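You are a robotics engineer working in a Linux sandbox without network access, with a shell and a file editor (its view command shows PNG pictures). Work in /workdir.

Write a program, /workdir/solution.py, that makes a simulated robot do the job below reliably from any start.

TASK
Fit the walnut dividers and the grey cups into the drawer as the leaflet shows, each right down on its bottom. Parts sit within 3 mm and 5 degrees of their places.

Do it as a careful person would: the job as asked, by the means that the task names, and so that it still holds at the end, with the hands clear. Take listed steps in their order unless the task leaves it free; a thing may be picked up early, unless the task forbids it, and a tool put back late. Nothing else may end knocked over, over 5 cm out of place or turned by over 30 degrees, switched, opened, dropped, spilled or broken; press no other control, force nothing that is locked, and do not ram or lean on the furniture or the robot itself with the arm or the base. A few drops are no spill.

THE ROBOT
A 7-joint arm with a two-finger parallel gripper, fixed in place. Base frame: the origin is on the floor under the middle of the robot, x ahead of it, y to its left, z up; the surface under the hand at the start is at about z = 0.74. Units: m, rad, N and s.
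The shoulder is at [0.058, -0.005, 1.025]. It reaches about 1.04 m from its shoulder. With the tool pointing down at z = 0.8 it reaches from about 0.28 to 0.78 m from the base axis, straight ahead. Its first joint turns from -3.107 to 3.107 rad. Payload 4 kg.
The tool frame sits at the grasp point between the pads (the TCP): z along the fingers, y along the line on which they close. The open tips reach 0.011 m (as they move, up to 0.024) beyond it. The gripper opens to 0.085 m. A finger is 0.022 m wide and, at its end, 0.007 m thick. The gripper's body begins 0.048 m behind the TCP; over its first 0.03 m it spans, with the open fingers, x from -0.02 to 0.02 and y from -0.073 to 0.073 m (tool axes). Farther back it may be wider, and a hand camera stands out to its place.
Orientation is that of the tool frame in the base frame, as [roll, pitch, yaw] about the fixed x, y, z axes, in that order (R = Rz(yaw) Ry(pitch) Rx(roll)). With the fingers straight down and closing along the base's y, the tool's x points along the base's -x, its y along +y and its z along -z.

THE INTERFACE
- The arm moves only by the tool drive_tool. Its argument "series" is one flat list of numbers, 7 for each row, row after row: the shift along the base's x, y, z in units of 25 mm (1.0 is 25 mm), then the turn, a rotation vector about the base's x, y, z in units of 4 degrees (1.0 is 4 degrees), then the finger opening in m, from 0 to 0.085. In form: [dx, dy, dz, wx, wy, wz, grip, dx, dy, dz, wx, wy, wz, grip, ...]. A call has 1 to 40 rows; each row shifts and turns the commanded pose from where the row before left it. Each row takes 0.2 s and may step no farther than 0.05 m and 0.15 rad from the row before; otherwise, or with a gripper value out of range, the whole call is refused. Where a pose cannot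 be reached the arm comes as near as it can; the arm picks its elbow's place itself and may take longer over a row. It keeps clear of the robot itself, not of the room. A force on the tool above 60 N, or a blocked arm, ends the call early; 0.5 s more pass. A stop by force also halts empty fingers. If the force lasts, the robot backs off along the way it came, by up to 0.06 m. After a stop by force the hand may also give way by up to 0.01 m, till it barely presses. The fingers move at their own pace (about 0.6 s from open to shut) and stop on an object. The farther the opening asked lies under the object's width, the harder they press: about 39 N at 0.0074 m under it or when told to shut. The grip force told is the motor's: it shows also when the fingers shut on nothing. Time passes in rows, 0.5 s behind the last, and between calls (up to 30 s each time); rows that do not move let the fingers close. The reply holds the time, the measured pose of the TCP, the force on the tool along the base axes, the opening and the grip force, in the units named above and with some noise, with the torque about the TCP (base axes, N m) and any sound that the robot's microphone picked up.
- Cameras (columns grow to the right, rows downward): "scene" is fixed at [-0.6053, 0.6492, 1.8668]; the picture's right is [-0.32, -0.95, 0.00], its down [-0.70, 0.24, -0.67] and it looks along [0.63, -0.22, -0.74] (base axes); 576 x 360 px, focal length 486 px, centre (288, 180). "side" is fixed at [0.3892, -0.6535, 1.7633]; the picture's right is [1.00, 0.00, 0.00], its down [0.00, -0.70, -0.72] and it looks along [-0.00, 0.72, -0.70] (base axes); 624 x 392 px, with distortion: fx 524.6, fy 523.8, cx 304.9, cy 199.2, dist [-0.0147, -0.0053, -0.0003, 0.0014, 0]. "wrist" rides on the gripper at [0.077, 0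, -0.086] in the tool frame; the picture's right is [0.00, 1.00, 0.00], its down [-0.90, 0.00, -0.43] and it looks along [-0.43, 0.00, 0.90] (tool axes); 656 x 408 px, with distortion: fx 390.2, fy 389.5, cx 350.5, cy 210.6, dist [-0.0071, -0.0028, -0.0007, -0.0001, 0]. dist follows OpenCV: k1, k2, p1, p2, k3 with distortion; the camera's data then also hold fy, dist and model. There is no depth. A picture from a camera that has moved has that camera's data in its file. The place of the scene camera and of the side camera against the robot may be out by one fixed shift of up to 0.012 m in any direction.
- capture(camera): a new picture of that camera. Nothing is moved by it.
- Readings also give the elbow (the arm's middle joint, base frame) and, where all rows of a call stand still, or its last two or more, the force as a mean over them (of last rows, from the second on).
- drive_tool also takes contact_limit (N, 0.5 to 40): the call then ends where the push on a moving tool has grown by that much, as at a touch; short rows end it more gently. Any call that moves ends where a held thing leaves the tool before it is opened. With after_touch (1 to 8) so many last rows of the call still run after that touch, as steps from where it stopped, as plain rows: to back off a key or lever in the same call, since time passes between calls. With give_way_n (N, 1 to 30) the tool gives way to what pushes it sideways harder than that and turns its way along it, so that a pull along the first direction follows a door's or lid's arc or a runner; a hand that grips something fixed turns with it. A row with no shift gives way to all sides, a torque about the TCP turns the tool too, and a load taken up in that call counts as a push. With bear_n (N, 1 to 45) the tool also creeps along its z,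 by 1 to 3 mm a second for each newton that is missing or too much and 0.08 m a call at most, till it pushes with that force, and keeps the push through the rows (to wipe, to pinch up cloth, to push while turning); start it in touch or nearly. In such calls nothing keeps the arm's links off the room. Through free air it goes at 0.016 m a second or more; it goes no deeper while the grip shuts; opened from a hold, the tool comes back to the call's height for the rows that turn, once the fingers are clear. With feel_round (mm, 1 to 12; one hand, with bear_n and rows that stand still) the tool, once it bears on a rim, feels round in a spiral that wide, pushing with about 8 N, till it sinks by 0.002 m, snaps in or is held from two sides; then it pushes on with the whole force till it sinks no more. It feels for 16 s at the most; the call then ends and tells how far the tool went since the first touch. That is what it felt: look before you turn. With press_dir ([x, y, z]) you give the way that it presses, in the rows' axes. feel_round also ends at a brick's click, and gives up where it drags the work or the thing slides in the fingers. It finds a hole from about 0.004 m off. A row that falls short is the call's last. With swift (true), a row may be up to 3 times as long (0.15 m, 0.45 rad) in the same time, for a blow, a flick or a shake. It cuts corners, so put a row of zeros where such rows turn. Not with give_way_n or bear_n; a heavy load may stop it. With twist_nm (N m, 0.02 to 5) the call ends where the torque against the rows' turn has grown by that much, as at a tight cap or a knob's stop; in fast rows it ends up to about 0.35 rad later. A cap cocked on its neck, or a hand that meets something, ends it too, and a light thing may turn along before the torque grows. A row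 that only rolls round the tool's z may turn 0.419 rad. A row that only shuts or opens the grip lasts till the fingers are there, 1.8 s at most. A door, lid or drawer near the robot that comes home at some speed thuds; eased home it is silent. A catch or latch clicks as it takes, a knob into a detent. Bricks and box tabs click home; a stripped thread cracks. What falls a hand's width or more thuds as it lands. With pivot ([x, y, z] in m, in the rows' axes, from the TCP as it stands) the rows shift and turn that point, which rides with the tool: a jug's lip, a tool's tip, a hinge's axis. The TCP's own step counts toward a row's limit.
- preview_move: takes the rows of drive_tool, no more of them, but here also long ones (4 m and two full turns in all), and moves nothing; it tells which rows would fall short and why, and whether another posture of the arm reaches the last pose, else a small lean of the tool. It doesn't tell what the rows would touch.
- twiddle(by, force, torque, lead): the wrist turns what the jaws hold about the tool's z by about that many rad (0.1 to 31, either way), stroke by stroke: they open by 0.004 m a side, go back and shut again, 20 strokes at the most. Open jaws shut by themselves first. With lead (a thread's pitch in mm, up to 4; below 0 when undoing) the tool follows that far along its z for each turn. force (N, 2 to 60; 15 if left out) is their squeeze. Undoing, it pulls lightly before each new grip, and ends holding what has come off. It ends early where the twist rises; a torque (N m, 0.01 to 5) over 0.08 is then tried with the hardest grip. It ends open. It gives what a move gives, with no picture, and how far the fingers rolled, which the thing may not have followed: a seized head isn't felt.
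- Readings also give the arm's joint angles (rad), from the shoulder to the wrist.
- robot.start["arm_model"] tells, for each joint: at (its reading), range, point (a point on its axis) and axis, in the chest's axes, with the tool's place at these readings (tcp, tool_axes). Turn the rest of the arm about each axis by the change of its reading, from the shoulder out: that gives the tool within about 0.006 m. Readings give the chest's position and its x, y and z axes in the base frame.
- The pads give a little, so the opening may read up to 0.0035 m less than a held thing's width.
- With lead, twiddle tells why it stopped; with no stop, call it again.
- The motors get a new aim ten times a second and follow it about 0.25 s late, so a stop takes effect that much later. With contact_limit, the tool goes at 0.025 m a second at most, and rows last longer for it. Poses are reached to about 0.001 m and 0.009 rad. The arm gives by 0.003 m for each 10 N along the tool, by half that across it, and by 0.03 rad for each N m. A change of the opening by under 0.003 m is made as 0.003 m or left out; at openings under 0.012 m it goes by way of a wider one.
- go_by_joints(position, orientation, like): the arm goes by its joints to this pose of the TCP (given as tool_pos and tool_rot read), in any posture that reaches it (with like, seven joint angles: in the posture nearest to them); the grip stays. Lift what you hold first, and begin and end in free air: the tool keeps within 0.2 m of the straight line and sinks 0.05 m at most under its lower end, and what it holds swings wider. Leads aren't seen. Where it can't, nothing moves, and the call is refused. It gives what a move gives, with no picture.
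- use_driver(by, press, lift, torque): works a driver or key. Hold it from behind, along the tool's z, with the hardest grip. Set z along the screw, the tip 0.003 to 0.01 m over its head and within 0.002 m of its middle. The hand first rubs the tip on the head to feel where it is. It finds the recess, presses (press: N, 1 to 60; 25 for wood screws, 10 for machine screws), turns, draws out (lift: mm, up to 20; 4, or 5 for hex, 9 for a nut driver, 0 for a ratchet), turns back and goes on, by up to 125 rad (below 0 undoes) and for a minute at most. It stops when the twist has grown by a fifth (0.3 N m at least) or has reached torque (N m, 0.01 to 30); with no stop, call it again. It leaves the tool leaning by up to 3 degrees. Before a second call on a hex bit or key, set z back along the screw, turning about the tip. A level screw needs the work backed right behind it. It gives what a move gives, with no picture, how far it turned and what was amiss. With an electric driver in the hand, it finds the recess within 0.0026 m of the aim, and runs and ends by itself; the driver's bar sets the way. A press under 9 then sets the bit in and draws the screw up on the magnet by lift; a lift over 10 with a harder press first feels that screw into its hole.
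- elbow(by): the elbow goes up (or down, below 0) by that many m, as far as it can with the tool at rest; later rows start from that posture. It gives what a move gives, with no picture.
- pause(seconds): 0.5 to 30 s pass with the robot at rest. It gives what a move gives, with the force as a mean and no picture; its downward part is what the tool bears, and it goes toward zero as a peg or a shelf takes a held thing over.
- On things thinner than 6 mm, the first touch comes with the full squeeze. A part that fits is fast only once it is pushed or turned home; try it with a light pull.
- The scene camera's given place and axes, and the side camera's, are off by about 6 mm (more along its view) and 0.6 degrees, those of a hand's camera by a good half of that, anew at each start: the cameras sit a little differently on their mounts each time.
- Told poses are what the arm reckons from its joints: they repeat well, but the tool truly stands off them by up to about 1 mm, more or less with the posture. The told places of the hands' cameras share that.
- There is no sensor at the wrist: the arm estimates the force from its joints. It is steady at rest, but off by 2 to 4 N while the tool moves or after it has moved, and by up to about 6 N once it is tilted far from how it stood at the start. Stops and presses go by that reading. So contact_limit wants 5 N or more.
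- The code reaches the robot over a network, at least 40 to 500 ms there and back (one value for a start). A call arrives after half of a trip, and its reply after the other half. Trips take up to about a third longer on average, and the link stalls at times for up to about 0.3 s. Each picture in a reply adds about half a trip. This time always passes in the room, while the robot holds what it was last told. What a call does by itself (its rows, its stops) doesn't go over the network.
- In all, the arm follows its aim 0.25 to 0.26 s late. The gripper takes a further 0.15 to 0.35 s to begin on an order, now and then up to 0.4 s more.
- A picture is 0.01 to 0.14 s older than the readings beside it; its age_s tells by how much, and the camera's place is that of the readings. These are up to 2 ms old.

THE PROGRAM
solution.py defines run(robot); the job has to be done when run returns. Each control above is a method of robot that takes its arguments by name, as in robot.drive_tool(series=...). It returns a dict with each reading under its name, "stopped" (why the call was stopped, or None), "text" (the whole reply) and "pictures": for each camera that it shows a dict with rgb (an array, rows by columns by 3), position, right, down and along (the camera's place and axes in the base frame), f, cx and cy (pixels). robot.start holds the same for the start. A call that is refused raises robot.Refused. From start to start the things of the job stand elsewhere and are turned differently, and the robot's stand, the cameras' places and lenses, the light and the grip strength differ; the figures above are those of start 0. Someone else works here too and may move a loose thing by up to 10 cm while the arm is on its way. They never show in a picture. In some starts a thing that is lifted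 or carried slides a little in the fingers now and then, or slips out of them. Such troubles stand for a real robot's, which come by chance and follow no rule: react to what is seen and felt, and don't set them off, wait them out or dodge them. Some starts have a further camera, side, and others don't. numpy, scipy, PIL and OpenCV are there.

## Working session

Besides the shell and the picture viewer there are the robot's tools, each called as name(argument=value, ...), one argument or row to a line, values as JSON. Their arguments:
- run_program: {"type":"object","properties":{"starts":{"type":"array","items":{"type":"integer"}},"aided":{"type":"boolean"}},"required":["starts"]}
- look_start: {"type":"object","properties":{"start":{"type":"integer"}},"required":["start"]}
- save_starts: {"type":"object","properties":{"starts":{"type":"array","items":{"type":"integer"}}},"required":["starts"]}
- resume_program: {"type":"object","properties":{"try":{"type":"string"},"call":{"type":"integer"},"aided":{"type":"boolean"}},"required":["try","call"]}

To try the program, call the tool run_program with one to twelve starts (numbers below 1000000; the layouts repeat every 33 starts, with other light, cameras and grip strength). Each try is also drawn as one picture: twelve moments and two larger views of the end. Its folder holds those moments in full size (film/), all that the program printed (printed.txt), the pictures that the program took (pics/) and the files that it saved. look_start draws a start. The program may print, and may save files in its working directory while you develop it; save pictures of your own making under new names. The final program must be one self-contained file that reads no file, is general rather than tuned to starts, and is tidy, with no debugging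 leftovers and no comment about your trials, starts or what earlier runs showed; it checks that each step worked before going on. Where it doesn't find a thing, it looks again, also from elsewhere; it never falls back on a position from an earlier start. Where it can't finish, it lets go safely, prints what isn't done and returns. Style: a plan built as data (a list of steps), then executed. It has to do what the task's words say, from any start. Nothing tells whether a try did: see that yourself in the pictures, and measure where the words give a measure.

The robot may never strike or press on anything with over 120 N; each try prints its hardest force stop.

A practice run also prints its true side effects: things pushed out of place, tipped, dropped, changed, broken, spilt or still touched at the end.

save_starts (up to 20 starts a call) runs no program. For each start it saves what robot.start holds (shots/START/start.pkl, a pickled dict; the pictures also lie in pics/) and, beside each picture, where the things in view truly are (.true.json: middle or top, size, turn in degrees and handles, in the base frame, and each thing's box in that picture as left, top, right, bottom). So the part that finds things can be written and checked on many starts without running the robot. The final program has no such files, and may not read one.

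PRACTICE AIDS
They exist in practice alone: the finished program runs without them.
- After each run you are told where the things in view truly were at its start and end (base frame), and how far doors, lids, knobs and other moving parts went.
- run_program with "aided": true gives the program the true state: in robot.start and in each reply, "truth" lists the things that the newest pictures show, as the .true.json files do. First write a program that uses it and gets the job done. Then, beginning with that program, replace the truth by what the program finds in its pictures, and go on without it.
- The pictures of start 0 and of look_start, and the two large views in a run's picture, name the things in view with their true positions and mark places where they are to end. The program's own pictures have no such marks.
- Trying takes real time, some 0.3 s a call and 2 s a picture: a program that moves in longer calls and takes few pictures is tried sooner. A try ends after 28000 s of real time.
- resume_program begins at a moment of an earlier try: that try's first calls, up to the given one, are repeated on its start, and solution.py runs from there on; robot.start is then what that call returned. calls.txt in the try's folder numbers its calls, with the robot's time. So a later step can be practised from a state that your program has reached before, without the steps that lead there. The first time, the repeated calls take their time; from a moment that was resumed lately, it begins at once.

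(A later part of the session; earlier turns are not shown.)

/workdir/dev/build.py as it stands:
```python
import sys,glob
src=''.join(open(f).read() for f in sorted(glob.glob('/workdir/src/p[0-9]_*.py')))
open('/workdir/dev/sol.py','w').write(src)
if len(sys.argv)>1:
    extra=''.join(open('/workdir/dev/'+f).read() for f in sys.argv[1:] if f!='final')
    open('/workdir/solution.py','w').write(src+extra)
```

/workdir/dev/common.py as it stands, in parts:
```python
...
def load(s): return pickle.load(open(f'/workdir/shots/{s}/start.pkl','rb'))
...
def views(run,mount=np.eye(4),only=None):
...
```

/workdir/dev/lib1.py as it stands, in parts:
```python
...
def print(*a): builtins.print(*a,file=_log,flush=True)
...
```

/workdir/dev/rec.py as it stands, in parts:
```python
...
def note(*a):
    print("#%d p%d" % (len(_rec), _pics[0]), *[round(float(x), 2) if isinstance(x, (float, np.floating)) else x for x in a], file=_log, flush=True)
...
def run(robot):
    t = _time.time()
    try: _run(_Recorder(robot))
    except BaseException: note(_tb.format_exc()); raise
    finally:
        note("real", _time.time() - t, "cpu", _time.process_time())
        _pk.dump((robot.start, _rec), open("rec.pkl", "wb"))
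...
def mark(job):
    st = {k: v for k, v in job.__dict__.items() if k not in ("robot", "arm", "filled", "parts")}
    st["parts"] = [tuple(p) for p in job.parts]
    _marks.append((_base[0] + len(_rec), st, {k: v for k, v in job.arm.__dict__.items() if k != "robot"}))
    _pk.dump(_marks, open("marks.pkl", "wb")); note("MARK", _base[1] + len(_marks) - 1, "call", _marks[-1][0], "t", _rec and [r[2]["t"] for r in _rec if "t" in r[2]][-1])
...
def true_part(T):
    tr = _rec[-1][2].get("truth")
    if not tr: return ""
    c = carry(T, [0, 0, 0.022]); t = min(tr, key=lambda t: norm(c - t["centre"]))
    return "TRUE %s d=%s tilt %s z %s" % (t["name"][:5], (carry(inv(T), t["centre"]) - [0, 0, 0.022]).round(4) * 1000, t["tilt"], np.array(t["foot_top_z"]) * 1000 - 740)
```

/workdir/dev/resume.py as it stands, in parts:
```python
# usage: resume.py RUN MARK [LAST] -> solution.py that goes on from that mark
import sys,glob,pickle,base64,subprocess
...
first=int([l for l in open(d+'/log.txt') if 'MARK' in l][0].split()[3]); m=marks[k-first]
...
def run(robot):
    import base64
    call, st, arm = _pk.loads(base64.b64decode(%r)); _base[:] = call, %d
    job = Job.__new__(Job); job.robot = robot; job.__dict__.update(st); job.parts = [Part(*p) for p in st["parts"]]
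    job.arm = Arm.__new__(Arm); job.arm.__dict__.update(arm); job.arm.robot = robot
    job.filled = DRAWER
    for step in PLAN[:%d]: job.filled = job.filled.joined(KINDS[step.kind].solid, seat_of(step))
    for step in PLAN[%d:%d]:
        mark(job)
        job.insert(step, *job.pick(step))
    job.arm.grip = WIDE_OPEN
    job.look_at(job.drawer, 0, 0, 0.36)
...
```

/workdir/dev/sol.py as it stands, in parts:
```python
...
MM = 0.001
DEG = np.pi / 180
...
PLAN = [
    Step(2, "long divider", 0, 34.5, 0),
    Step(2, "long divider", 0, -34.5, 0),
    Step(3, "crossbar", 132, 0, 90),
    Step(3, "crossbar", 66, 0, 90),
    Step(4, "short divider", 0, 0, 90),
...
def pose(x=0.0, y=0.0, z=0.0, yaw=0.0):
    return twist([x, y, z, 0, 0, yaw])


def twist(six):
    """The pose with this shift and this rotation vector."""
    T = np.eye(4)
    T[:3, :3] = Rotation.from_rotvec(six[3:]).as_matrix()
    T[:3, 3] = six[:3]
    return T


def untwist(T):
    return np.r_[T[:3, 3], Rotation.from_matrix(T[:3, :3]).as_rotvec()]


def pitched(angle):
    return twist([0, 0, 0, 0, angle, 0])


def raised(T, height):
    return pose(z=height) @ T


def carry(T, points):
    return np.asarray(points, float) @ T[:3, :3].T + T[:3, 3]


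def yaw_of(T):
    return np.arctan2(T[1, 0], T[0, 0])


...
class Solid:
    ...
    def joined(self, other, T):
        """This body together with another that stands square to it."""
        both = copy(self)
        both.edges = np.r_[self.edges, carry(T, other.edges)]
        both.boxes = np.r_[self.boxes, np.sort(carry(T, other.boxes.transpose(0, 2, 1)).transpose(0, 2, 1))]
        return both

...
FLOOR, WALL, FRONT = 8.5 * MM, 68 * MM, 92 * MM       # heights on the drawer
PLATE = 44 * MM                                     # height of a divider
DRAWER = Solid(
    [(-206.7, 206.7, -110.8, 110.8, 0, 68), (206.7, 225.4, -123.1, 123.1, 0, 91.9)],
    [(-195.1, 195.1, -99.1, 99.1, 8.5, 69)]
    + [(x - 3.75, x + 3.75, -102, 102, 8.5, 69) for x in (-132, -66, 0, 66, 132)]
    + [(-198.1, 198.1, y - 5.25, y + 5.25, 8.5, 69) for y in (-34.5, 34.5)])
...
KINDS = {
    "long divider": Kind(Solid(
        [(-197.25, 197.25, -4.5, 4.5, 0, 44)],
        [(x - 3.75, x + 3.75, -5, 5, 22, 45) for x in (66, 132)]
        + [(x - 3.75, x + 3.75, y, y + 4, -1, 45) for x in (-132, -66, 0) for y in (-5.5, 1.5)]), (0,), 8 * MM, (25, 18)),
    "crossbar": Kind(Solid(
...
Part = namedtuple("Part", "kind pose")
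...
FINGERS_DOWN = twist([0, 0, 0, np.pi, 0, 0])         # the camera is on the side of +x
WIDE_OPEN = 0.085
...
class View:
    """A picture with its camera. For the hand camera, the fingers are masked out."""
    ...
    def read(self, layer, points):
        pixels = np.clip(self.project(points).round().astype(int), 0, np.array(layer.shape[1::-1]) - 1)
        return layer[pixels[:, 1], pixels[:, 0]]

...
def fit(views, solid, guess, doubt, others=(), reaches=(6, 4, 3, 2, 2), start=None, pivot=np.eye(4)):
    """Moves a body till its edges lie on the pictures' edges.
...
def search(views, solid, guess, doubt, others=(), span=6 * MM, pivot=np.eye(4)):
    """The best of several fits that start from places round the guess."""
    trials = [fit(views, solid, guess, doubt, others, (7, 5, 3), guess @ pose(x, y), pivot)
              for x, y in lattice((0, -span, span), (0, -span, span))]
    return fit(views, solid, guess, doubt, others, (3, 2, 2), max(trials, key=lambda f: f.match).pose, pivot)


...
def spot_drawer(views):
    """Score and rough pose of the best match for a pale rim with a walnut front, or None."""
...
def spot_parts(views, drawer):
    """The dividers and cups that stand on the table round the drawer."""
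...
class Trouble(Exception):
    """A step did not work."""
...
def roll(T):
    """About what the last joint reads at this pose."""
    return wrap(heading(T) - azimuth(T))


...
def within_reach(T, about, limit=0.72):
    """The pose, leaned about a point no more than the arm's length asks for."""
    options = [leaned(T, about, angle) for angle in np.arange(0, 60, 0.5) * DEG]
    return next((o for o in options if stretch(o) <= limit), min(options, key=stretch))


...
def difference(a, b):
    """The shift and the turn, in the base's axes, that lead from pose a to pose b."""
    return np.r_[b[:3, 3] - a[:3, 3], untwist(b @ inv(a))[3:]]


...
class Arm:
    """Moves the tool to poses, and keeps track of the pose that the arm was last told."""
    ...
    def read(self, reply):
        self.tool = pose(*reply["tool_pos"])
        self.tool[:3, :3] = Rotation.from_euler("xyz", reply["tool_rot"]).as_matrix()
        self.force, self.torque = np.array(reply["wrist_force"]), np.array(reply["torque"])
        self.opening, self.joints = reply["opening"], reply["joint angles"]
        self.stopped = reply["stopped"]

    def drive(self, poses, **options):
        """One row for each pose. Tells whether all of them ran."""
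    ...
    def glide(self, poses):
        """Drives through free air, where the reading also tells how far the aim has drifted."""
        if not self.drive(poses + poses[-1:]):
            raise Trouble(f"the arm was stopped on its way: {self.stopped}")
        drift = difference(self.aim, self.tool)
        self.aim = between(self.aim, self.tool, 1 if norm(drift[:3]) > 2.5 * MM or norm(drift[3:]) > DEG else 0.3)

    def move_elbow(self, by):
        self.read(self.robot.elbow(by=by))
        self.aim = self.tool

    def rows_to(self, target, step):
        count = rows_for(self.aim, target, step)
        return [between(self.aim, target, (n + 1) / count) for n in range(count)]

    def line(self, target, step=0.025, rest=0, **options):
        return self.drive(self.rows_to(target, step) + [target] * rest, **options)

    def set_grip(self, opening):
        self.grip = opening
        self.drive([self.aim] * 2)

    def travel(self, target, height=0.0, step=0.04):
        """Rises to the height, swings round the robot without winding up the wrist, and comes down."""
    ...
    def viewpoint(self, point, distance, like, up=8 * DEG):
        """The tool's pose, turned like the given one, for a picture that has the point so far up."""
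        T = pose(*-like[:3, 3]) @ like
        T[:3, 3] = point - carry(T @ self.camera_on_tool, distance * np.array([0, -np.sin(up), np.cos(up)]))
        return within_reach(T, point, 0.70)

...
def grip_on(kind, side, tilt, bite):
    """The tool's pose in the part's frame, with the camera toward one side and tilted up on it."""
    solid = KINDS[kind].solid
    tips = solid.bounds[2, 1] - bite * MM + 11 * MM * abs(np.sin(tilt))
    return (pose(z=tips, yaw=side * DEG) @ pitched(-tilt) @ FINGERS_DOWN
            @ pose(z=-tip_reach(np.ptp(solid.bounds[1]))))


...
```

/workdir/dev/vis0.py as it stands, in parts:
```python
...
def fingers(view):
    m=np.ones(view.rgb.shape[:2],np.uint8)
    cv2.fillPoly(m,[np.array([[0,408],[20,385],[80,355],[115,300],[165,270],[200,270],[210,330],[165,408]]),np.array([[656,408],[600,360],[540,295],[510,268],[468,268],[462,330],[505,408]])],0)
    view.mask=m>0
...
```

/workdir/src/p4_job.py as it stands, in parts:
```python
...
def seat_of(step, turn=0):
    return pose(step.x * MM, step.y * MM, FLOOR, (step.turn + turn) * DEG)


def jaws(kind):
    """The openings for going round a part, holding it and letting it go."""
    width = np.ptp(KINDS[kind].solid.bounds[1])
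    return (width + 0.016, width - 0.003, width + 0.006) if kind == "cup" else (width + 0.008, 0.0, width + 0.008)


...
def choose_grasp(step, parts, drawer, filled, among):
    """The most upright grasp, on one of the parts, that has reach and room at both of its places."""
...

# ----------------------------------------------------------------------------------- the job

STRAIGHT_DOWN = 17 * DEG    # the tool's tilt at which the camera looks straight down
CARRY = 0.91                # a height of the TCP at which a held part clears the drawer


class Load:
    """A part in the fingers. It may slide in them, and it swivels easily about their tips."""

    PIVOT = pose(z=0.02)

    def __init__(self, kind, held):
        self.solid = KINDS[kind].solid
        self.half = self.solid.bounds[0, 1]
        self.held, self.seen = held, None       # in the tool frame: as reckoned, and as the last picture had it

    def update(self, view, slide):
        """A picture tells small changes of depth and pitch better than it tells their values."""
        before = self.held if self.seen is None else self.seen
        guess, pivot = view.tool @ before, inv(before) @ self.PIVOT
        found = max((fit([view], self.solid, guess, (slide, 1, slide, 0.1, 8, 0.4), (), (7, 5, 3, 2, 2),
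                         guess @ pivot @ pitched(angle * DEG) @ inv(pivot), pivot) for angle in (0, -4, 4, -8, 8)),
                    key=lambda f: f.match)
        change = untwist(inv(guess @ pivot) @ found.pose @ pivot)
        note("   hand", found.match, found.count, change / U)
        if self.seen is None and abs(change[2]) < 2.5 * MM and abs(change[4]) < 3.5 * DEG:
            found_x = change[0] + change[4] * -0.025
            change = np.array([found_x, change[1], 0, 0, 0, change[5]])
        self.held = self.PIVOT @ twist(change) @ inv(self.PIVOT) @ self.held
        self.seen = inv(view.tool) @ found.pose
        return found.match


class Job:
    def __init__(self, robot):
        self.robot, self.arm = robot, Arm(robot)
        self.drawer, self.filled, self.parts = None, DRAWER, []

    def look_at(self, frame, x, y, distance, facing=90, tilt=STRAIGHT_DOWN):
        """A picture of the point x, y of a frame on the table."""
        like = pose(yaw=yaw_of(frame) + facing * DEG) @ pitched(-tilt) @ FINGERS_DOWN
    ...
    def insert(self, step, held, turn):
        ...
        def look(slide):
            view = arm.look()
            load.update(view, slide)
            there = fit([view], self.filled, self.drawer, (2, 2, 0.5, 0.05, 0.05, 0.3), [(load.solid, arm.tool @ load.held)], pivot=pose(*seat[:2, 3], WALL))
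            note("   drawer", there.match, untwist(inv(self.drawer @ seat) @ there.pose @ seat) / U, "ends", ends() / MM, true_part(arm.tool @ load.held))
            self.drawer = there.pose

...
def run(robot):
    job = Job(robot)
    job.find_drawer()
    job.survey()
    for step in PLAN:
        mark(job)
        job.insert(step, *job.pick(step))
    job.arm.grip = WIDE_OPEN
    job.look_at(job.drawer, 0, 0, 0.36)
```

View /workdir/v/a.png

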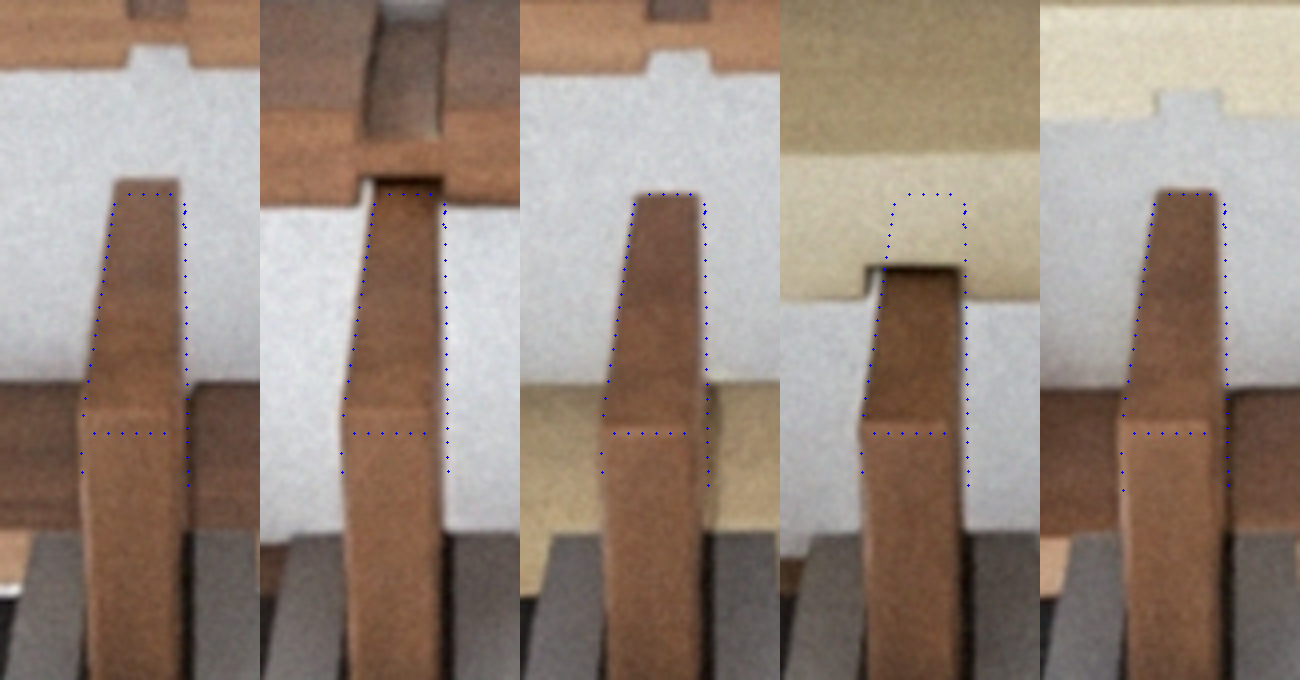

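```bash
cd /workdir/dev; grep -e ' down ' -e shut -e ' up ' ../runs/020*/log.txt | cut -c1-110| sed 's/  */ /g' | head -18; python3 - <<'E'
from common import *
from sol import *
import pickle
m=pickle.load(open('/workdir/runs/020_start4/marks.pkl','rb'))[0]
vs=[v for v in views(20,m[2]['mount'],only=[2,7,10,14,18,23]) if v]
cam=m[2]['camera_on_tool']
solid=KINDS['short divider'].solid
h=inv(grip_on('short divider',0,0,25))
for v in vs:
    v.tool=v.told@inv(cam)
    g=v.tool@h; f=fit([v],solid,g,(3,1,.1,.1,.1,.4),(),(7,5,3,2,2),None,inv(h)@pose(z=.02))
    print(f.match,untwist(inv(h@np.eye(4))@inv(v.tool)@f.pose)/U)
E
```

```text
#4 p1 down [-0.04 -0.26 0.33 0.07 0.22 0.28] [0.3 1.5 0.3]
#5 p1 shut 6.1 [-0.14 -0.16 0.43 0.13 0.21 -0.17] [0.6 0.6 0.6] 28.5
#6 p1 up 6.1 [ 0.6 0.7 -1.7]
#24 p6 down [ 0.41 0.35 0.41 -0.24 -0.01 0.03] [0.3 1.5 1.3]
#25 p6 shut 6.1 [0.51 0.25 0.41 0.2 0.21 0.09] [-0.3 1. 0.5] 29.0
#26 p6 up 6.1 [-0.4 1.4 -3. ]
#38 p9 down [ 0.64 -0.14 0.05 0.03 0.02 -0.04] [0.3 1.9 1.9]
#39 p9 shut 6.1 [ 0.44 -0.04 -0.15 0.03 0.02 -0.04] [0.1 1.7 1.9] 28.6
#40 p9 up 6.1 [-1.3 1.3 -1.3]
#54 p13 down [ 0.74 0.04 0.59 -0.23 0.09 -0.21] [-0.2 0.9 2.2]
#55 p13 shut 6.1 [ 0.74 -0.06 0.89 -0.23 0.09 -0.21] [-0.1 0.8 2.5] 28.4
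#56 p13 up 6.1 [ 0.1 1.3 -1.9]
#70 p17 down [ 0.17 0.08 -0.24 -0.23 -0.06 0.1 ] [0.2 1.4 1.6]
#71 p17 shut 6.1 [ 0.17 0.08 0.06 -0.18 -0.1 0.1 ] [0.3 1.3 1.9] 28.8
#72 p17 up 6.1 [ 0.1 1.4 -1.6]
#90 p22 down [-0.06 0.36 -0.46 -0.03 -0.04 0.1 ] [0.3 1.2 0.8]
#91 p22 shut 6.1 [ 0.04 -0.14 0.14 -0.14 -0.03 0.1 ] [0.6 1.5 0.2] 28.3
#92 p22 up 6.1 [-0.1 1.1 -1.1]
0.8858772203216106 [ 1.58  0.24 -0.04  0.04  0.05 -0.09]
0.9513736851425989 [ 0.6   0.26 -0.02  0.04  0.07 -0.11]
0.9866417881376205 [ 0.31  0.28 -0.02  0.03  0.08 -0.04]
0.8276791894929239 [ 0.92  0.18 -0.02  0.05  0.06 -0.11]
0.9007478801878729 [ 0.61  0.27 -0.02  0.04  0.08 -0.03]
0.9343189171157398 [ 0.67  0.25 -0.02  0.02  0.08 -0.07]
```

```bash
cd /workdir/dev; python3 - <<'E'
p='/workdir/src/p4_job.py'; s=open(p).read()
i=s.index('# ----------------------------------------------------------------------------------- the job')
s=s[:i]+'''# ----------------------------------------------------------------------------------- the job

STRAIGHT_DOWN = 17 * DEG    # the tool's tilt at which the camera looks straight down
CARRY = 0.91                # a height of the TCP at which a held part clears the drawer
GENTLE = 7                  # N
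SURVEY = [(-0.28, -0.06), (-0.45, -0.06), (-0.45, 0.18), (-0.3, 0.18), (-0.08, 0.18), (0.16, 0.18),
          (0.38, 0.18), (0.42, -0.06), (0.26, -0.06)]
# Where to try next if a part does not go in: mm away from the end that was held up, and mm across.
OFFSETS = [(0, 0), (0.8, 0), (0.3, 1), (0.3, -1), (1.6, 0), (0, 0), (1, 1), (1, -1), (0.5, 1.7), (0.5, -1.7)]
RUB = [(0, 0), (1, 0), (1, 1), (0, 1), (-1, 1), (-1, 0), (-1, -1), (0, -1), (1, -1), (0, 0),
       (-1, 1), (-1, -1), (0, 0), (1, 1), (0, 0)]


class Load:
    """A part in the fingers. It may slide in them, and it swivels easily about their tips."""

    TIPS = pose(z=0.02)

    def __init__(self, part, held, turn):
        self.kind, self.home, self.turn = part.kind, part.pose, turn
        self.solid = KINDS[part.kind].solid
        self.half = self.solid.bounds[0, 1]
        self.held = self.seen = held        # in the tool frame: as reckoned, and as the last picture had it

    def change(self, view, slide, others=()):
        """How the part has moved about the finger tips since the last picture."""
        guess, pivot = view.tool @ self.seen, inv(self.seen) @ self.TIPS
        fits = {angle: fit([view], self.solid, guess, (slide, 1, slide, 0.1, 8, 0.4), others, (7, 5, 3, 2, 2),
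                           guess @ pivot @ pitched(angle * DEG) @ inv(pivot), pivot) for angle in (0, -4, 4, -8, 8)}
        found = fits[max(fits, key=lambda angle: fits[angle].match + 0.1 * (angle == 0))]
        self.seen = inv(view.tool) @ found.pose
        change = untwist(inv(guess @ pivot) @ found.pose @ pivot)
        note("   hand", found.match, found.count, change / U)
        return change, found.match

    def move(self, change):
        self.held = self.TIPS @ twist(change) @ inv(self.TIPS) @ self.held

    def check(self, view):
        """Makes sure that the part sits as it was taken. The grasp tells its depth and pitch better than a picture."""
        change, match = self.change(view, 3)
        if match < 0.4 or abs(change[0] + change[2] / 2) > 2.5 * MM or abs(change[2]) > 5 * MM or abs(change[4]) > 3.5 * DEG:
            self.move(change)
            raise Trouble(f"the {self.kind} has slid in the fingers")
        self.move(change * (0, 1, 0, 0, 0, 1))


def ledges(step):
    """The heights of a part's bottom at which it has to slip into grooves, notches or a cell."""
    if step.kind == "long divider":
        return [WALL]
    if step.kind == "crossbar":
        return [WALL, FLOOR + PLATE / 2]
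    return [WALL, FLOOR + PLATE] if step.y or step.kind == "cup" else [FLOOR + PLATE]


class Insertion:
    """Lowers the part in hand into its place, ledge by ledge."""

    def __init__(self, job, step):
        self.job, self.arm, self.load = job, job.arm, job.load
        self.seat, self.ledges = seat_of(step, job.load.turn), ledges(step)
        self.margin = 2.5 * MM + self.load.half * DEG       # above a ledge, the part is clear of it
        self.depth = 3 * MM + self.load.half * 3 * DEG      # below it, an end that is held up shows
        self.grip, self.shift = self.load.held, np.zeros(2)

    def at(self, height, aside=(0, 0), yaw=0):
        """The tool's pose that has the part's bottom at this height over the table."""
        return self.job.drawer @ self.seat @ pose(*(self.shift + aside), height - FLOOR, yaw) @ inv(self.grip)

    def offset(self):
        return untwist(inv(self.job.drawer @ self.seat) @ self.arm.tool @ self.load.held)

    def ends(self):
        bottom = [(-self.load.half, 0, 0), (self.load.half, 0, 0)]
        return carry(inv(self.job.drawer) @ self.arm.tool @ self.load.held, bottom)[:, 2]

    def height(self):
        return self.ends().mean()

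    def see_drawer(self, view):
        found = fit([view], self.job.filled, self.job.drawer, (2, 2, 0.5, 0.05, 0.05, 0.3),
                    [(self.load.solid, view.tool @ self.load.seen)], pivot=pose(*self.seat[:2, 3], WALL))
        note("   drawer", found.match, untwist(inv(self.job.drawer @ self.seat) @ found.pose @ self.seat) / U, "ends", self.ends() / MM, true_part(self.arm.tool @ self.load.held))
        if found.match > 0.55:
            self.job.drawer = found.pose
        return found.match > 0.55

    def approach(self):
        for _ in range(3):
            self.arm.travel(self.at(FRONT + self.margin + 3 * MM), CARRY)
            view = self.arm.look()
            self.load.check(view)
            self.load.held, seen = self.load.held, self.see_drawer(view)
            if seen:
                return
            self.job.find_drawer()
        raise Trouble("the drawer is not where it was")

    def line_up(self, height):
        self.grip = self.load.held
        self.arm.glide(self.arm.rows_to(self.at(height), 0.015))
        for n in range(4):
            off = self.offset()
            note("   settle", off / U)
            skewed = abs(off[5]) * self.load.half > 0.6 * MM
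            if not skewed and norm(off[:2] - self.shift) < 0.7 * MM:
                break
            self.arm.glide([self.at(height, yaw=(-1) ** n * 2 * DEG)] * int(skewed) + [self.at(height)])

    def push(self, ledge):
        """Down past a ledge. Once one end is in, a long part swings a little so that the other finds its groove."""
        start = min(ledge + self.margin, self.height())
        rows = self.arm.rows_to(self.at(start), 5 * MM)
        rows += [self.at(height) for height in np.linspace(start, ledge - 3 * MM, 5)[1:]]
        for n, height in enumerate(np.arange(ledge - 4 * MM, ledge - self.depth, -MM)):
            rows.append(self.at(height, yaw=(1, 0, -1, 0)[n % 4] * DEG * (self.load.half > 0.05)))
        ok = self.arm.drive(rows + [self.at(ledge - self.depth)], contact_limit=GENTLE)
        note("  push", ledge / MM, self.shift / MM, ok, self.offset() / U, self.arm.force)
        if ledge != self.ledges[0] and abs(self.height() - ledge) < 3 * MM:
            pressed = self.height() - 3 * MM
            self.arm.drive([self.at(pressed, 1.5 * MM * np.array(aside)) for aside in RUB])
            note("  rub", pressed / MM, self.offset() / U, self.arm.force)
            if self.height() < pressed + MM:
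                ok = self.arm.line(self.at(ledge - self.depth), 1.5 * MM, contact_limit=GENTLE)
                note("  push on", ok, self.offset() / U, self.arm.force)

    def sink(self):
        rows = self.arm.rows_to(self.at(min(FLOOR + 4 * MM, self.height())), 4 * MM)
        ok = self.arm.drive(rows + [self.at(FLOOR + h * MM) for h in (2.5, 1, 0, -1, -2, -3)], contact_limit=GENTLE)
        note("  sink", self.shift / MM, ok, self.offset() / U, self.arm.force)

    def see_load(self):
        view = self.arm.look()
        change, _ = self.load.change(view, 0.3, [(self.job.filled, self.job.drawer)])
        self.load.move(change * (0, 0, 0, 0, 1, 0))
        self.see_drawer(view)

    def clear(self, ledge):
        """Gets both ends past a ledge, or down on the floor."""
        base, held_up = self.shift, 0
        for away, across in OFFSETS:
            self.shift = base + np.array([-held_up * away, across]) * MM
            if ledge == self.ledges[0]:
                self.line_up(ledge + self.margin)
            if ledge == FLOOR:
                self.sink()
                if self.height() < FLOOR + 1.5 * MM:
                    return
            else:
                self.push(ledge)
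            self.see_load()
            if ledge > FLOOR and self.ends().max() < ledge - self.depth / 2 - 0.5 * MM:
                return
            slope = np.diff(self.ends())[0]
            held_up = np.sign(slope) * (abs(slope) > self.depth / 2)
            if ledge == self.ledges[0]:
                self.arm.line(raised(self.arm.aim, ledge + self.margin - self.ends().min()), 6 * MM)
            else:
                base = np.clip((base + self.offset()[:2] - self.shift), -1.5 * MM, 1.5 * MM)
                self.arm.line(raised(self.arm.aim, 4 * MM))
        raise Trouble(f"the {self.load.kind} does not go in")

    def run(self):
        self.approach()
        for ledge in self.ledges + [FLOOR]:
            self.clear(ledge)


class Job:
    def __init__(self, robot):
        self.robot, self.arm = robot, Arm(robot)
        self.drawer, self.filled, self.parts, self.load = None, DRAWER, [], None

    def look_at(self, frame, x, y, distance, facing=90, tilt=STRAIGHT_DOWN):
        """A picture of the point x, y of a frame on the table."""
        like = pose(yaw=yaw_of(frame) + facing * DEG) @ pitched(-tilt) @ FINGERS_DOWN
        self.arm.travel(self.arm.viewpoint(carry(frame, [x, y, 0.05]), distance, like), CARRY)
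        return self.arm.look()

    def find_drawer(self):
        rough = self.drawer
        if rough is None:
            rough = spot_drawer([View(self.robot.start["pictures"]["scene"])])[1]
        view = self.look_at(rough, 0, 0, 0.42)
        rough = spot_drawer([view])[1]
        found = fit([view], self.filled, rough, (10, 10, 5, 0.5, 0.5, 3), reaches=(10, 8, 6, 4, 3, 2))
        note("drawer", found.match, untwist(found.pose) / MM)
        self.drawer = found.pose
        return view, found

    def calibrate(self, view, first):
        views, fits = [view], [first]
        for x, y, facing in [(0.1, 0, 90), (0.1, 0, 180), (-0.1, 0, 90), (-0.1, 0, 0)]:
            views.append(self.look_at(first.pose, x, y, 0.24, facing, 0))
            fits.append(search(views[-1:], DRAWER, first.pose, (8, 8, 5, 0.5, 0.5, 1), span=8 * MM))
            if abs(self.arm.joints[2]) > 0.4:
                self.arm.move_elbow(0.2)
        self.arm.mount, self.drawer = calibrate(views, fits)
        note("calib", [(round(float(f.match), 2), f.count) for f in fits], untwist(self.arm.mount) / MM, untwist(self.drawer) / MM)

    def survey(self):
        self.parts = spot_parts([self.look_at(self.drawer, x, y, 0.40) for x, y in SURVEY], self.drawer)
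        note("survey", len(self.parts), [(p.kind[:2], *(carry(inv(self.drawer), p.pose[:3, 3])[:2] / MM).round().astype(int).tolist()) for p in self.parts])

    def bodies(self, without=None):
        return [(self.filled, self.drawer)] + [(KINDS[p.kind].solid, p.pose) for p in self.parts if p is not without]

    def pick(self, step):
        arm, solid = self.arm, KINDS[step.kind].solid
        grasp = choose_grasp(step, self.parts, self.drawer, self.filled, [p for p in self.parts if p.kind == step.kind])
        part = grasp.part
        arm.grip = WIDE_OPEN
        half = solid.bounds[0, 1]
        end = carry(part.pose, [0, 0, solid.bounds[2, 1]]) + half * grasp.tool[:3, 0] * (1, 1, 0)
        arm.travel(arm.viewpoint(end, 0.14 + 0.7 * half, grasp.tool, 21 * DEG), CARRY)
        view = arm.look()
        found = search([view], solid, part.pose, (5, 5, 0.3, 0.1, 0.1, 4), self.bodies(part), span=4 * MM)
        note(step, "tilt", np.degrees(np.arccos(-grasp.tool[2, 2])), "roll", roll(grasp.tool) / DEG, "seen", found.match, found.count, untwist(inv(part.pose) @ found.pose) / U, np.array(arm.joints))
        if found.match < (0.45 if step.kind == "cup" else 0.65):
            raise Trouble(f"the {step.kind} is not where it was")
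        grip = inv(part.pose) @ grasp.tool
        tool = found.pose @ grip
        tips = carry(tool, [0, 0, 0.02])
        over = lambda height: within_reach(raised(tool, height), tips + [0, 0, height], 0.73)
        arm.grip, tight, _ = jaws(step.kind)
        arm.travel(over(36 * MM))
        if not arm.line(over(0), 0.005, contact_limit=10):
            raise Trouble(f"the fingers met something beside the {step.kind}")
        arm.set_grip(tight)
        note("shut", arm.opening / MM, difference(tool, arm.tool) / U, arm.force, _rec[-1][2]["grasp_force"])
        if abs(arm.opening - np.ptp(solid.bounds[1])) > 3.5 * MM:
            raise Trouble(f"the fingers did not close on the {step.kind}")
        off = untwist(inv(grip) @ inv(found.pose) @ arm.tool)
        self.parts = [p for p in self.parts if p is not part]
        self.load = Load(Part(step.kind, found.pose), inv(grip @ twist(off * [1, 0, 1, 0, 1, 0])), grasp.turn)
        if not arm.drive([over(h * MM) for h in (2, 5, 10, 16, 24, 36, 50, 60)]):
            raise Trouble(f"the {step.kind} did not come up: {arm.stopped}")

    def let_go(self):
        """Opens the fingers a little, unless they are empty, and draws them up."""
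        if self.load:
            self.arm.set_grip(jaws(self.load.kind)[2])
        self.load = None
        self.arm.line(raised(self.arm.aim, 0.05))

    def put_back(self):
        """Stands the part in hand where it was taken from."""
        arm, load = self.arm, self.load
        arm.line(raised(arm.aim, max(0, CARRY - arm.aim[2, 3])), 6 * MM)
        over = lambda height, across=0: within_reach(
            load.home @ pose(0, across * MM, height) @ inv(load.held), carry(load.home, [0, 0, height + 0.02]), 0.73)
        arm.travel(over(45 * MM), CARRY)
        for across in (0, 1, -1, 2, -2):
            arm.glide(arm.rows_to(over(26 * MM, across), 0.01))
            arm.line(over(-6 * MM, across), 2.5 * MM, contact_limit=GENTLE)
            height = (inv(load.home) @ arm.tool @ load.held)[2, 3]
            note("put back", across, height / MM, arm.force)
            if height < 7 * MM or load.kind == "cup":
                break
        self.parts.append(Part(load.kind, load.home))
        self.let_go()

    def check(self, step, seat):
        view = self.arm.look()
        solid = KINDS[step.kind].solid
        found = fit([view], solid, self.drawer @ seat, (1, 1, 3, 0.3, 2, 0.3), [(self.filled, self.drawer)])
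        note("  seated", found.match, found.count, untwist(inv(self.drawer @ seat) @ found.pose) / U, true_part(self.drawer @ seat))

    def fit_part(self, step):
        for attempt in range(4):
            try:
                self.pick(step)
                insertion = Insertion(self, step)
                insertion.run()
            except Trouble as trouble:
                note("TROUBLE", trouble)
                if self.load and self.arm.opening < np.ptp(self.load.solid.bounds[1]) - 4 * MM:
                    self.arm.look(); self.robot.capture(camera="scene")
                    raise
                if self.load:
                    self.put_back()
                else:
                    self.let_go()
                    self.arm.grip = WIDE_OPEN
                    self.find_drawer()
                    self.survey()
                continue
            self.let_go()
            self.check(step, insertion.seat)
            self.filled = self.filled.joined(KINDS[step.kind].solid, insertion.seat)
            return
        raise Trouble("gave up")


U = np.repeat([MM, DEG], 3)


def run(robot):
    job = Job(robot)
    job.calibrate(*job.find_drawer())
    job.survey()
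    for step in PLAN:
        mark(job)
        job.fit_part(step)
    job.arm.grip = WIDE_OPEN
    job.look_at(job.drawer, 0, 0, 0.36)
'''
s=s.replace('''            self.load.held, seen = self.load.held, self.see_drawer(view)
            if seen:
''','''            if self.see_drawer(view):
''')
open(p,'w').write(s)
s=open('resume.py').read()
s=s.replace('job.insert(step, *job.pick(step))','job.fit_part(step)').replace('job.filled = DRAWER\n','job.filled = DRAWER; job.load = None\n')
open('resume.py','w').write(s)
s=open('rec.py').read()
s=s.replace('''except BaseException: note(_tb.format_exc()); raise''','''except BaseException as e: note("CRASH", repr(e), _tb.format_exc().split("\\n")[-4:-2]); print(_tb.format_exc())''')
open('rec.py','w').write(s)
E
cat > sm.sh <<'E'
#!/bin/bash
# one-paragraph summary of each run folder
for d in /workdir/runs/$1*; do echo "== $(basename $d) pushes $(grep -c ' push [0-9]' $d/log.txt) sinks $(grep -c ' sink' $d/log.txt) rubs $(grep -c ' rub' $d/log.txt) last $(grep MARK $d/log.txt | tail -1 | cut -d' ' -f3-) $(grep real $d/log.txt | cut -d' ' -f3-)"; grep -e TROUBLE -e CRASH -e 'put back' -e '!!' $d/log.txt | grep -v 'as much as was asked \[\]' | cut -c1-${2:-200}; grep survey $d/log.txt | cut -d' ' -f1-4 | tr '\n' ' '; echo; done
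E
chmod +x sm.sh; python3 build.py rec.py
```

```text
(no output)
```

run_program(
  starts=[0,2,5,19],
  aided=true,
)

```text
start 0: the program ran to its end; ended at 499 s after 266 calls; force stops 0; side effects: none; picture: runs/021_start0/film.png
truly, at the start (base frame, m): long divider middle [0.473, 0.458, 0.77], turned -38.0 degrees; long divider middle [0.498, 0.489, 0.77], turned -38.0 degrees; notched crossbar middle [0.043, 0.52, 0.77], turned -34.0 degrees; notched crossbar middle [0.078, 0.496, 0.77], turned -34.0 degrees; short divider middle [0.496, 0.107, 0.77], turned -56.0 degrees; short divider middle [0.522, 0.069, 0.77], turned -56.0 degrees; short divider middle [0.547, 0.032, 0.77], turned -56.0 degrees; short divider middle [0.6, 0.194, 0.77], turned -68.0 degrees; short divider middle [0.617, 0.153, 0.77], turned -68.0 degrees; short divider middle [0.634, 0.111, 0.77], turned -68.0 degrees; square cup middle [-0.043, 0.569, 0.769], turned -103.0 degrees; square cup middle [0.044, 0.709, 0.769], turned -135.0 degrees; square cup middle [0.204, 0.655, 0.769], turned -78.0 degrees; wide slotted block middle [0.522, 0.069, 0.751], turned -56.0 degrees; grooved drawer middle [0.332, 0.326, 0.786], turned -45.0 degrees; wide slotted block middle [0.617, 0.153, 0.751], turned -68.0 degrees
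truly, at the end (base frame, m): long divider middle [0.35, 0.357, 0.771], turned -45.0 degrees; long divider middle [0.3, 0.308, 0.771], turned -45.0 degrees; notched crossbar middle [0.372, 0.286, 0.771], turned -45.0 degrees; notched crossbar middle [0.419, 0.24, 0.771], turned -45.0 degrees; short divider middle [0.325, 0.333, 0.771], turned -46.0 degrees; short divider middle [0.232, 0.426, 0.771], turned -46.0 degrees; short divider middle [0.229, 0.331, 0.771], turned -45.0 degrees; short divider middle [0.374, 0.382, 0.771], turned -45.0 degrees; short divider middle [0.327, 0.428, 0.771], turned -45.0 degrees; short divider middle [0.281, 0.474, 0.771], turned -45.0 degrees; square cup middle [0.346, 0.215, 0.778], turned -135.0 degrees; square cup middle [0.442, 0.216, 0.778], turned 45.0 degrees; square cup middle [0.443, 0.312, 0.778], turned -135.0 degrees; grooved drawer middle [0.332, 0.326, 0.786], turned -45.0 degrees; long slotted block middle [0.485, 0.473, 0.751], turned 52.0 degrees; narrow slotted block middle [0.06, 0.508, 0.751], turned -34.0 degrees

start 2: the program ran to its end; ended at 607 s after 391 calls; force stops 0; side effects: none; picture: runs/021_start2/film.png
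truly, at the start (base frame, m): long divider middle [0.649, -0.095, 0.77], turned -100.0 degrees; long divider middle [0.689, -0.103, 0.77], turned -100.0 degrees; notched crossbar middle [0.464, 0.165, 0.77], turned -72.0 degrees; notched crossbar middle [0.477, 0.125, 0.77], turned -72.0 degrees; short divider middle [0.376, -0.426, 0.77], turned -105.0 degrees; short divider middle [0.364, -0.469, 0.77], turned -105.0 degrees; short divider middle [0.353, -0.513, 0.77], turned -105.0 degrees; short divider middle [0.655, -0.424, 0.77], turned -81.0 degrees; short divider middle [0.663, -0.469, 0.77], turned -81.0 degrees; short divider middle [0.67, -0.513, 0.77], turned -81.0 degrees; square cup middle [0.404, 0.379, 0.769], turned 91.0 degrees; square cup middle [0.505, 0.257, 0.769], turned 79.0 degrees; square cup middle [0.734, 0.229, 0.769], turned -63.0 degrees; narrow slotted block middle [0.47, 0.145, 0.751], turned -72.0 degrees; long slotted block middle [0.669, -0.099, 0.751], turned -10.0 degrees; grooved drawer middle [0.465, -0.155, 0.786], turned -90.0 degrees
truly, at the end (base frame, m): long divider middle [0.501, -0.144, 0.771], turned -90.0 degrees; long divider middle [0.432, -0.144, 0.771], turned -90.0 degrees; notched crossbar middle [0.466, -0.211, 0.771], turned -90.0 degrees; notched crossbar middle [0.466, -0.277, 0.771], turned -90.0 degrees; short divider middle [0.467, -0.144, 0.771], turned -90.0 degrees; short divider middle [0.466, -0.012, 0.771], turned -90.0 degrees; short divider middle [0.398, -0.078, 0.771], turned -90.0 degrees; short divider middle [0.652, -0.422, 0.77], turned -81.0 degrees; short divider middle [0.662, -0.466, 0.77], turned -81.0 degrees; short divider middle [0.669, -0.51, 0.77], turned -81.0 degrees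; square cup middle [0.404, 0.379, 0.769], turned 91.0 degrees; square cup middle [0.505, 0.257, 0.769], turned 79.0 degrees; square cup middle [0.734, 0.229, 0.769], turned -63.0 degrees; wide slotted block middle [0.662, -0.466, 0.751], turned -81.0 degrees; wide slotted block middle [0.364, -0.468, 0.751], turned -105.0 degrees; grooved drawer middle [0.466, -0.154, 0.786], turned -90.0 degrees
Traceback (most recent call last):
  File "solution.py", line 1046, in run
    try: _run(_Recorder(robot))
         ~~~~^^^^^^^^^^^^^^^^^^
  File "solution.py", line 1020, in run
    job.fit_part(step)
    ~~~~~~~~~~~~^^^^^^
  File "solution.py", line 1008, in fit_part
    raise Trouble("gave up")
<run_path>.Trouble: gave up

start 5: the program ran to its end; ended at 470 s after 257 calls; force stops 0; side effects: none; picture: runs/021_start5/film.png
truly, at the start (base frame, m): long divider middle [0.431, -0.471, 0.77], turned -139.0 degrees; long divider middle [0.458, -0.502, 0.77], turned -139.0 degrees; notched crossbar middle [0.626, -0.115, 0.77], turned -144.0 degrees; notched crossbar middle [0.592, -0.14, 0.77], turned -144.0 degrees; short divider middle [0.089, -0.406, 0.77], turned -108.0 degrees; short divider middle [0.075, -0.449, 0.77], turned -108.0 degrees; short divider middle [0.061, -0.492, 0.77], turned -108.0 degrees; short divider middle [0.206, -0.606, 0.77], turned -136.0 degrees; short divider middle [0.174, -0.637, 0.77], turned -136.0 degrees; short divider middle [0.141, -0.669, 0.77], turned -136.0 degrees; square cup middle [0.497, 0.014, 0.769], turned -31.0 degrees; square cup middle [0.618, 0.034, 0.769], turned -172.0 degrees; square cup middle [0.774, -0.149, 0.769], turned -163.0 degrees; wide slotted block middle [0.075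, -0.449, 0.751], turned -108.0 degrees
truly, at the end (base frame, m): long divider middle [0.392, -0.315, 0.771], turned -135.0 degrees; long divider middle [0.344, -0.266, 0.771], turned -135.0 degrees; notched crossbar middle [0.322, -0.337, 0.771], turned -135.0 degrees; notched crossbar middle [0.275, -0.384, 0.771], turned -135.0 degrees; short divider middle [0.368, -0.29, 0.771], turned -135.0 degrees; short divider middle [0.461, -0.197, 0.771], turned -135.0 degrees; short divider middle [0.366, -0.194, 0.771], turned -135.0 degrees; short divider middle [0.417, -0.339, 0.771], turned -135.0 degrees; short divider middle [0.463, -0.292, 0.771], turned -135.0 degrees; short divider middle [0.51, -0.246, 0.771], turned -135.0 degrees; square cup middle [0.25, -0.312, 0.778], turned -45.0 degrees; square cup middle [0.347, -0.408, 0.778], turned 135.0 degrees; square cup middle [0.252, -0.407, 0.778], turned 45.0 degrees; grooved drawer middle [0.361, -0.297, 0.786], turned -135.0 degrees; long slotted block middle [0.446, -0.488, 0.751], turned -49.0 degrees; narrow slotted block middle [0.611, -0.127, 0.751], turned -143.0 degrees

start 19: the program ran to its end; ended at 85 s after 38 calls; force stops 0; side effects: none; picture: runs/021_start19/film.png
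truly, at the start (base frame, m): long divider middle [0.761, 0.018, 0.77], turned -81.0 degrees; long divider middle [0.801, 0.024, 0.77], turned -81.0 degrees; notched crossbar middle [0.586, 0.406, 0.77], turned -96.0 degrees; notched crossbar middle [0.581, 0.364, 0.77], turned -96.0 degrees; short divider middle [0.54, -0.176, 0.77], turned -88.0 degrees; short divider middle [0.542, -0.221, 0.77], turned -88.0 degrees; short divider middle [0.544, -0.266, 0.77], turned -88.0 degrees; short divider middle [0.657, -0.208, 0.77], turned -100.0 degrees; short divider middle [0.649, -0.252, 0.77], turned -100.0 degrees; short divider middle [0.641, -0.297, 0.77], turned -100.0 degrees; square cup middle [0.48, 0.57, 0.769], turned 148.0 degrees; square cup middle [0.591, 0.514, 0.769], turned 51.0 degrees; square cup middle [0.769, 0.491, 0.769], turned 46.0 degrees; grooved drawer middle [0.565, 0.095, 0.786], turned -90.0 degrees; wide slotted block middle [0.542, -0.221, 0.751], turned -88.0 degrees; long slotted block middle [0.781, 0.021, 0.751], turned 9.0 degrees
truly, at the end (base frame, m): long divider middle [0.709, 0.014, 0.744], turned -88.0 degrees; long divider middle [0.799, 0.024, 0.77], turned -82.0 degrees; notched crossbar middle [0.586, 0.406, 0.77], turned -96.0 degrees; notched crossbar middle [0.581, 0.364, 0.77], turned -96.0 degrees; short divider middle [0.54, -0.176, 0.77], turned -88.0 degrees; short divider middle [0.542, -0.221, 0.77], turned -88.0 degrees; short divider middle [0.544, -0.266, 0.77], turned -88.0 degrees; short divider middle [0.657, -0.208, 0.77], turned -100.0 degrees; short divider middle [0.649, -0.252, 0.77], turned -100.0 degrees; short divider middle [0.641, -0.297, 0.77], turned -100.0 degrees; square cup middle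 [0.48, 0.57, 0.769], turned 148.0 degrees; square cup middle [0.591, 0.514, 0.769], turned 51.0 degrees; square cup middle [0.769, 0.491, 0.769], turned 46.0 degrees; long slotted block middle [0.779, 0.021, 0.751], turned 8.0 degrees; drawer leaflet middle [0.961, 0.084, 0.873], turned -92.0 degrees; grooved drawer middle [0.565, 0.095, 0.786], turned -90.0 degrees
Traceback (most recent call last):
  File "solution.py", line 1046, in run
    try: _run(_Recorder(robot))
         ~~~~^^^^^^^^^^^^^^^^^^
  File "solution.py", line 1020, in run
    job.fit_part(step)
    ~~~~~~~~~~~~^^^^^^
  File "solution.py", line 988, in fit_part
    self.pick(step)
    ~~~~~~~~~^^^^^^
  File "solution.py", line 953, in pick
    raise Trouble(f"the {step.kind} did not come up: {arm.stopped}")
<run_path>.Trouble: the long divider did not come up: stopped in row 8: the held thing left the tool; the commanded pose is now the measured one
```

```bash
cd /workdir; ls; ls dev src; cat dev/sm.sh dev/lg.sh; wc -l src/*.py
```

```text
dev
pics
runs
shots
solution.py
src
start0
v
dev:
build.py
cal.pkl
common.py
geo1.pkl
geo1.py
geo2.py
leafchk.py
lg.sh
lib0.py
lib1.py
probe1.py
rec.py
resume.py
sm.sh
sol.py
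t1.py
t10.py
t11.py
t12.py
t2.py
t3.py
t4.py
t5.py
t6.py
t7.py
t8.py
t9.py
vis0.py
x1.py

src:
p1_model.py
p2_vision.py
p3_arm.py
p4_job.py
#!/bin/bash
# one-paragraph summary of each run folder
for d in /workdir/runs/$1*; do echo "== $(basename $d) pushes $(grep -c ' push [0-9]' $d/log.txt) sinks $(grep -c ' sink' $d/log.txt) rubs $(grep -c ' rub' $d/log.txt) last $(grep MARK $d/log.txt | tail -1 | cut -d' ' -f3-) $(grep real $d/log.txt | cut -d' ' -f3-)"; grep -e TROUBLE -e CRASH -e 'put back' -e '!!' $d/log.txt | grep -v 'as much as was asked \[\]' | cut -c1-${2:-200}; grep survey $d/log.txt | cut -d' ' -f1-4 | tr '\n' ' '; echo; done
#!/bin/bash
# compact log of a run
cat /workdir/runs/$1*/log.txt | grep -v -e ' up ' -e ' down ' -e ' open ' -e 'as much as was' -e '^  ' | sed 's/  */ /g; s/\[ /[/g; s/ \]/]/g; s/Step(panel=., kind=//' | cut -c1-${2:-170}
  216 src/p1_model.py
  292 src/p2_vision.py
  152 src/p3_arm.py
  362 src/p4_job.py
 1022 total
```

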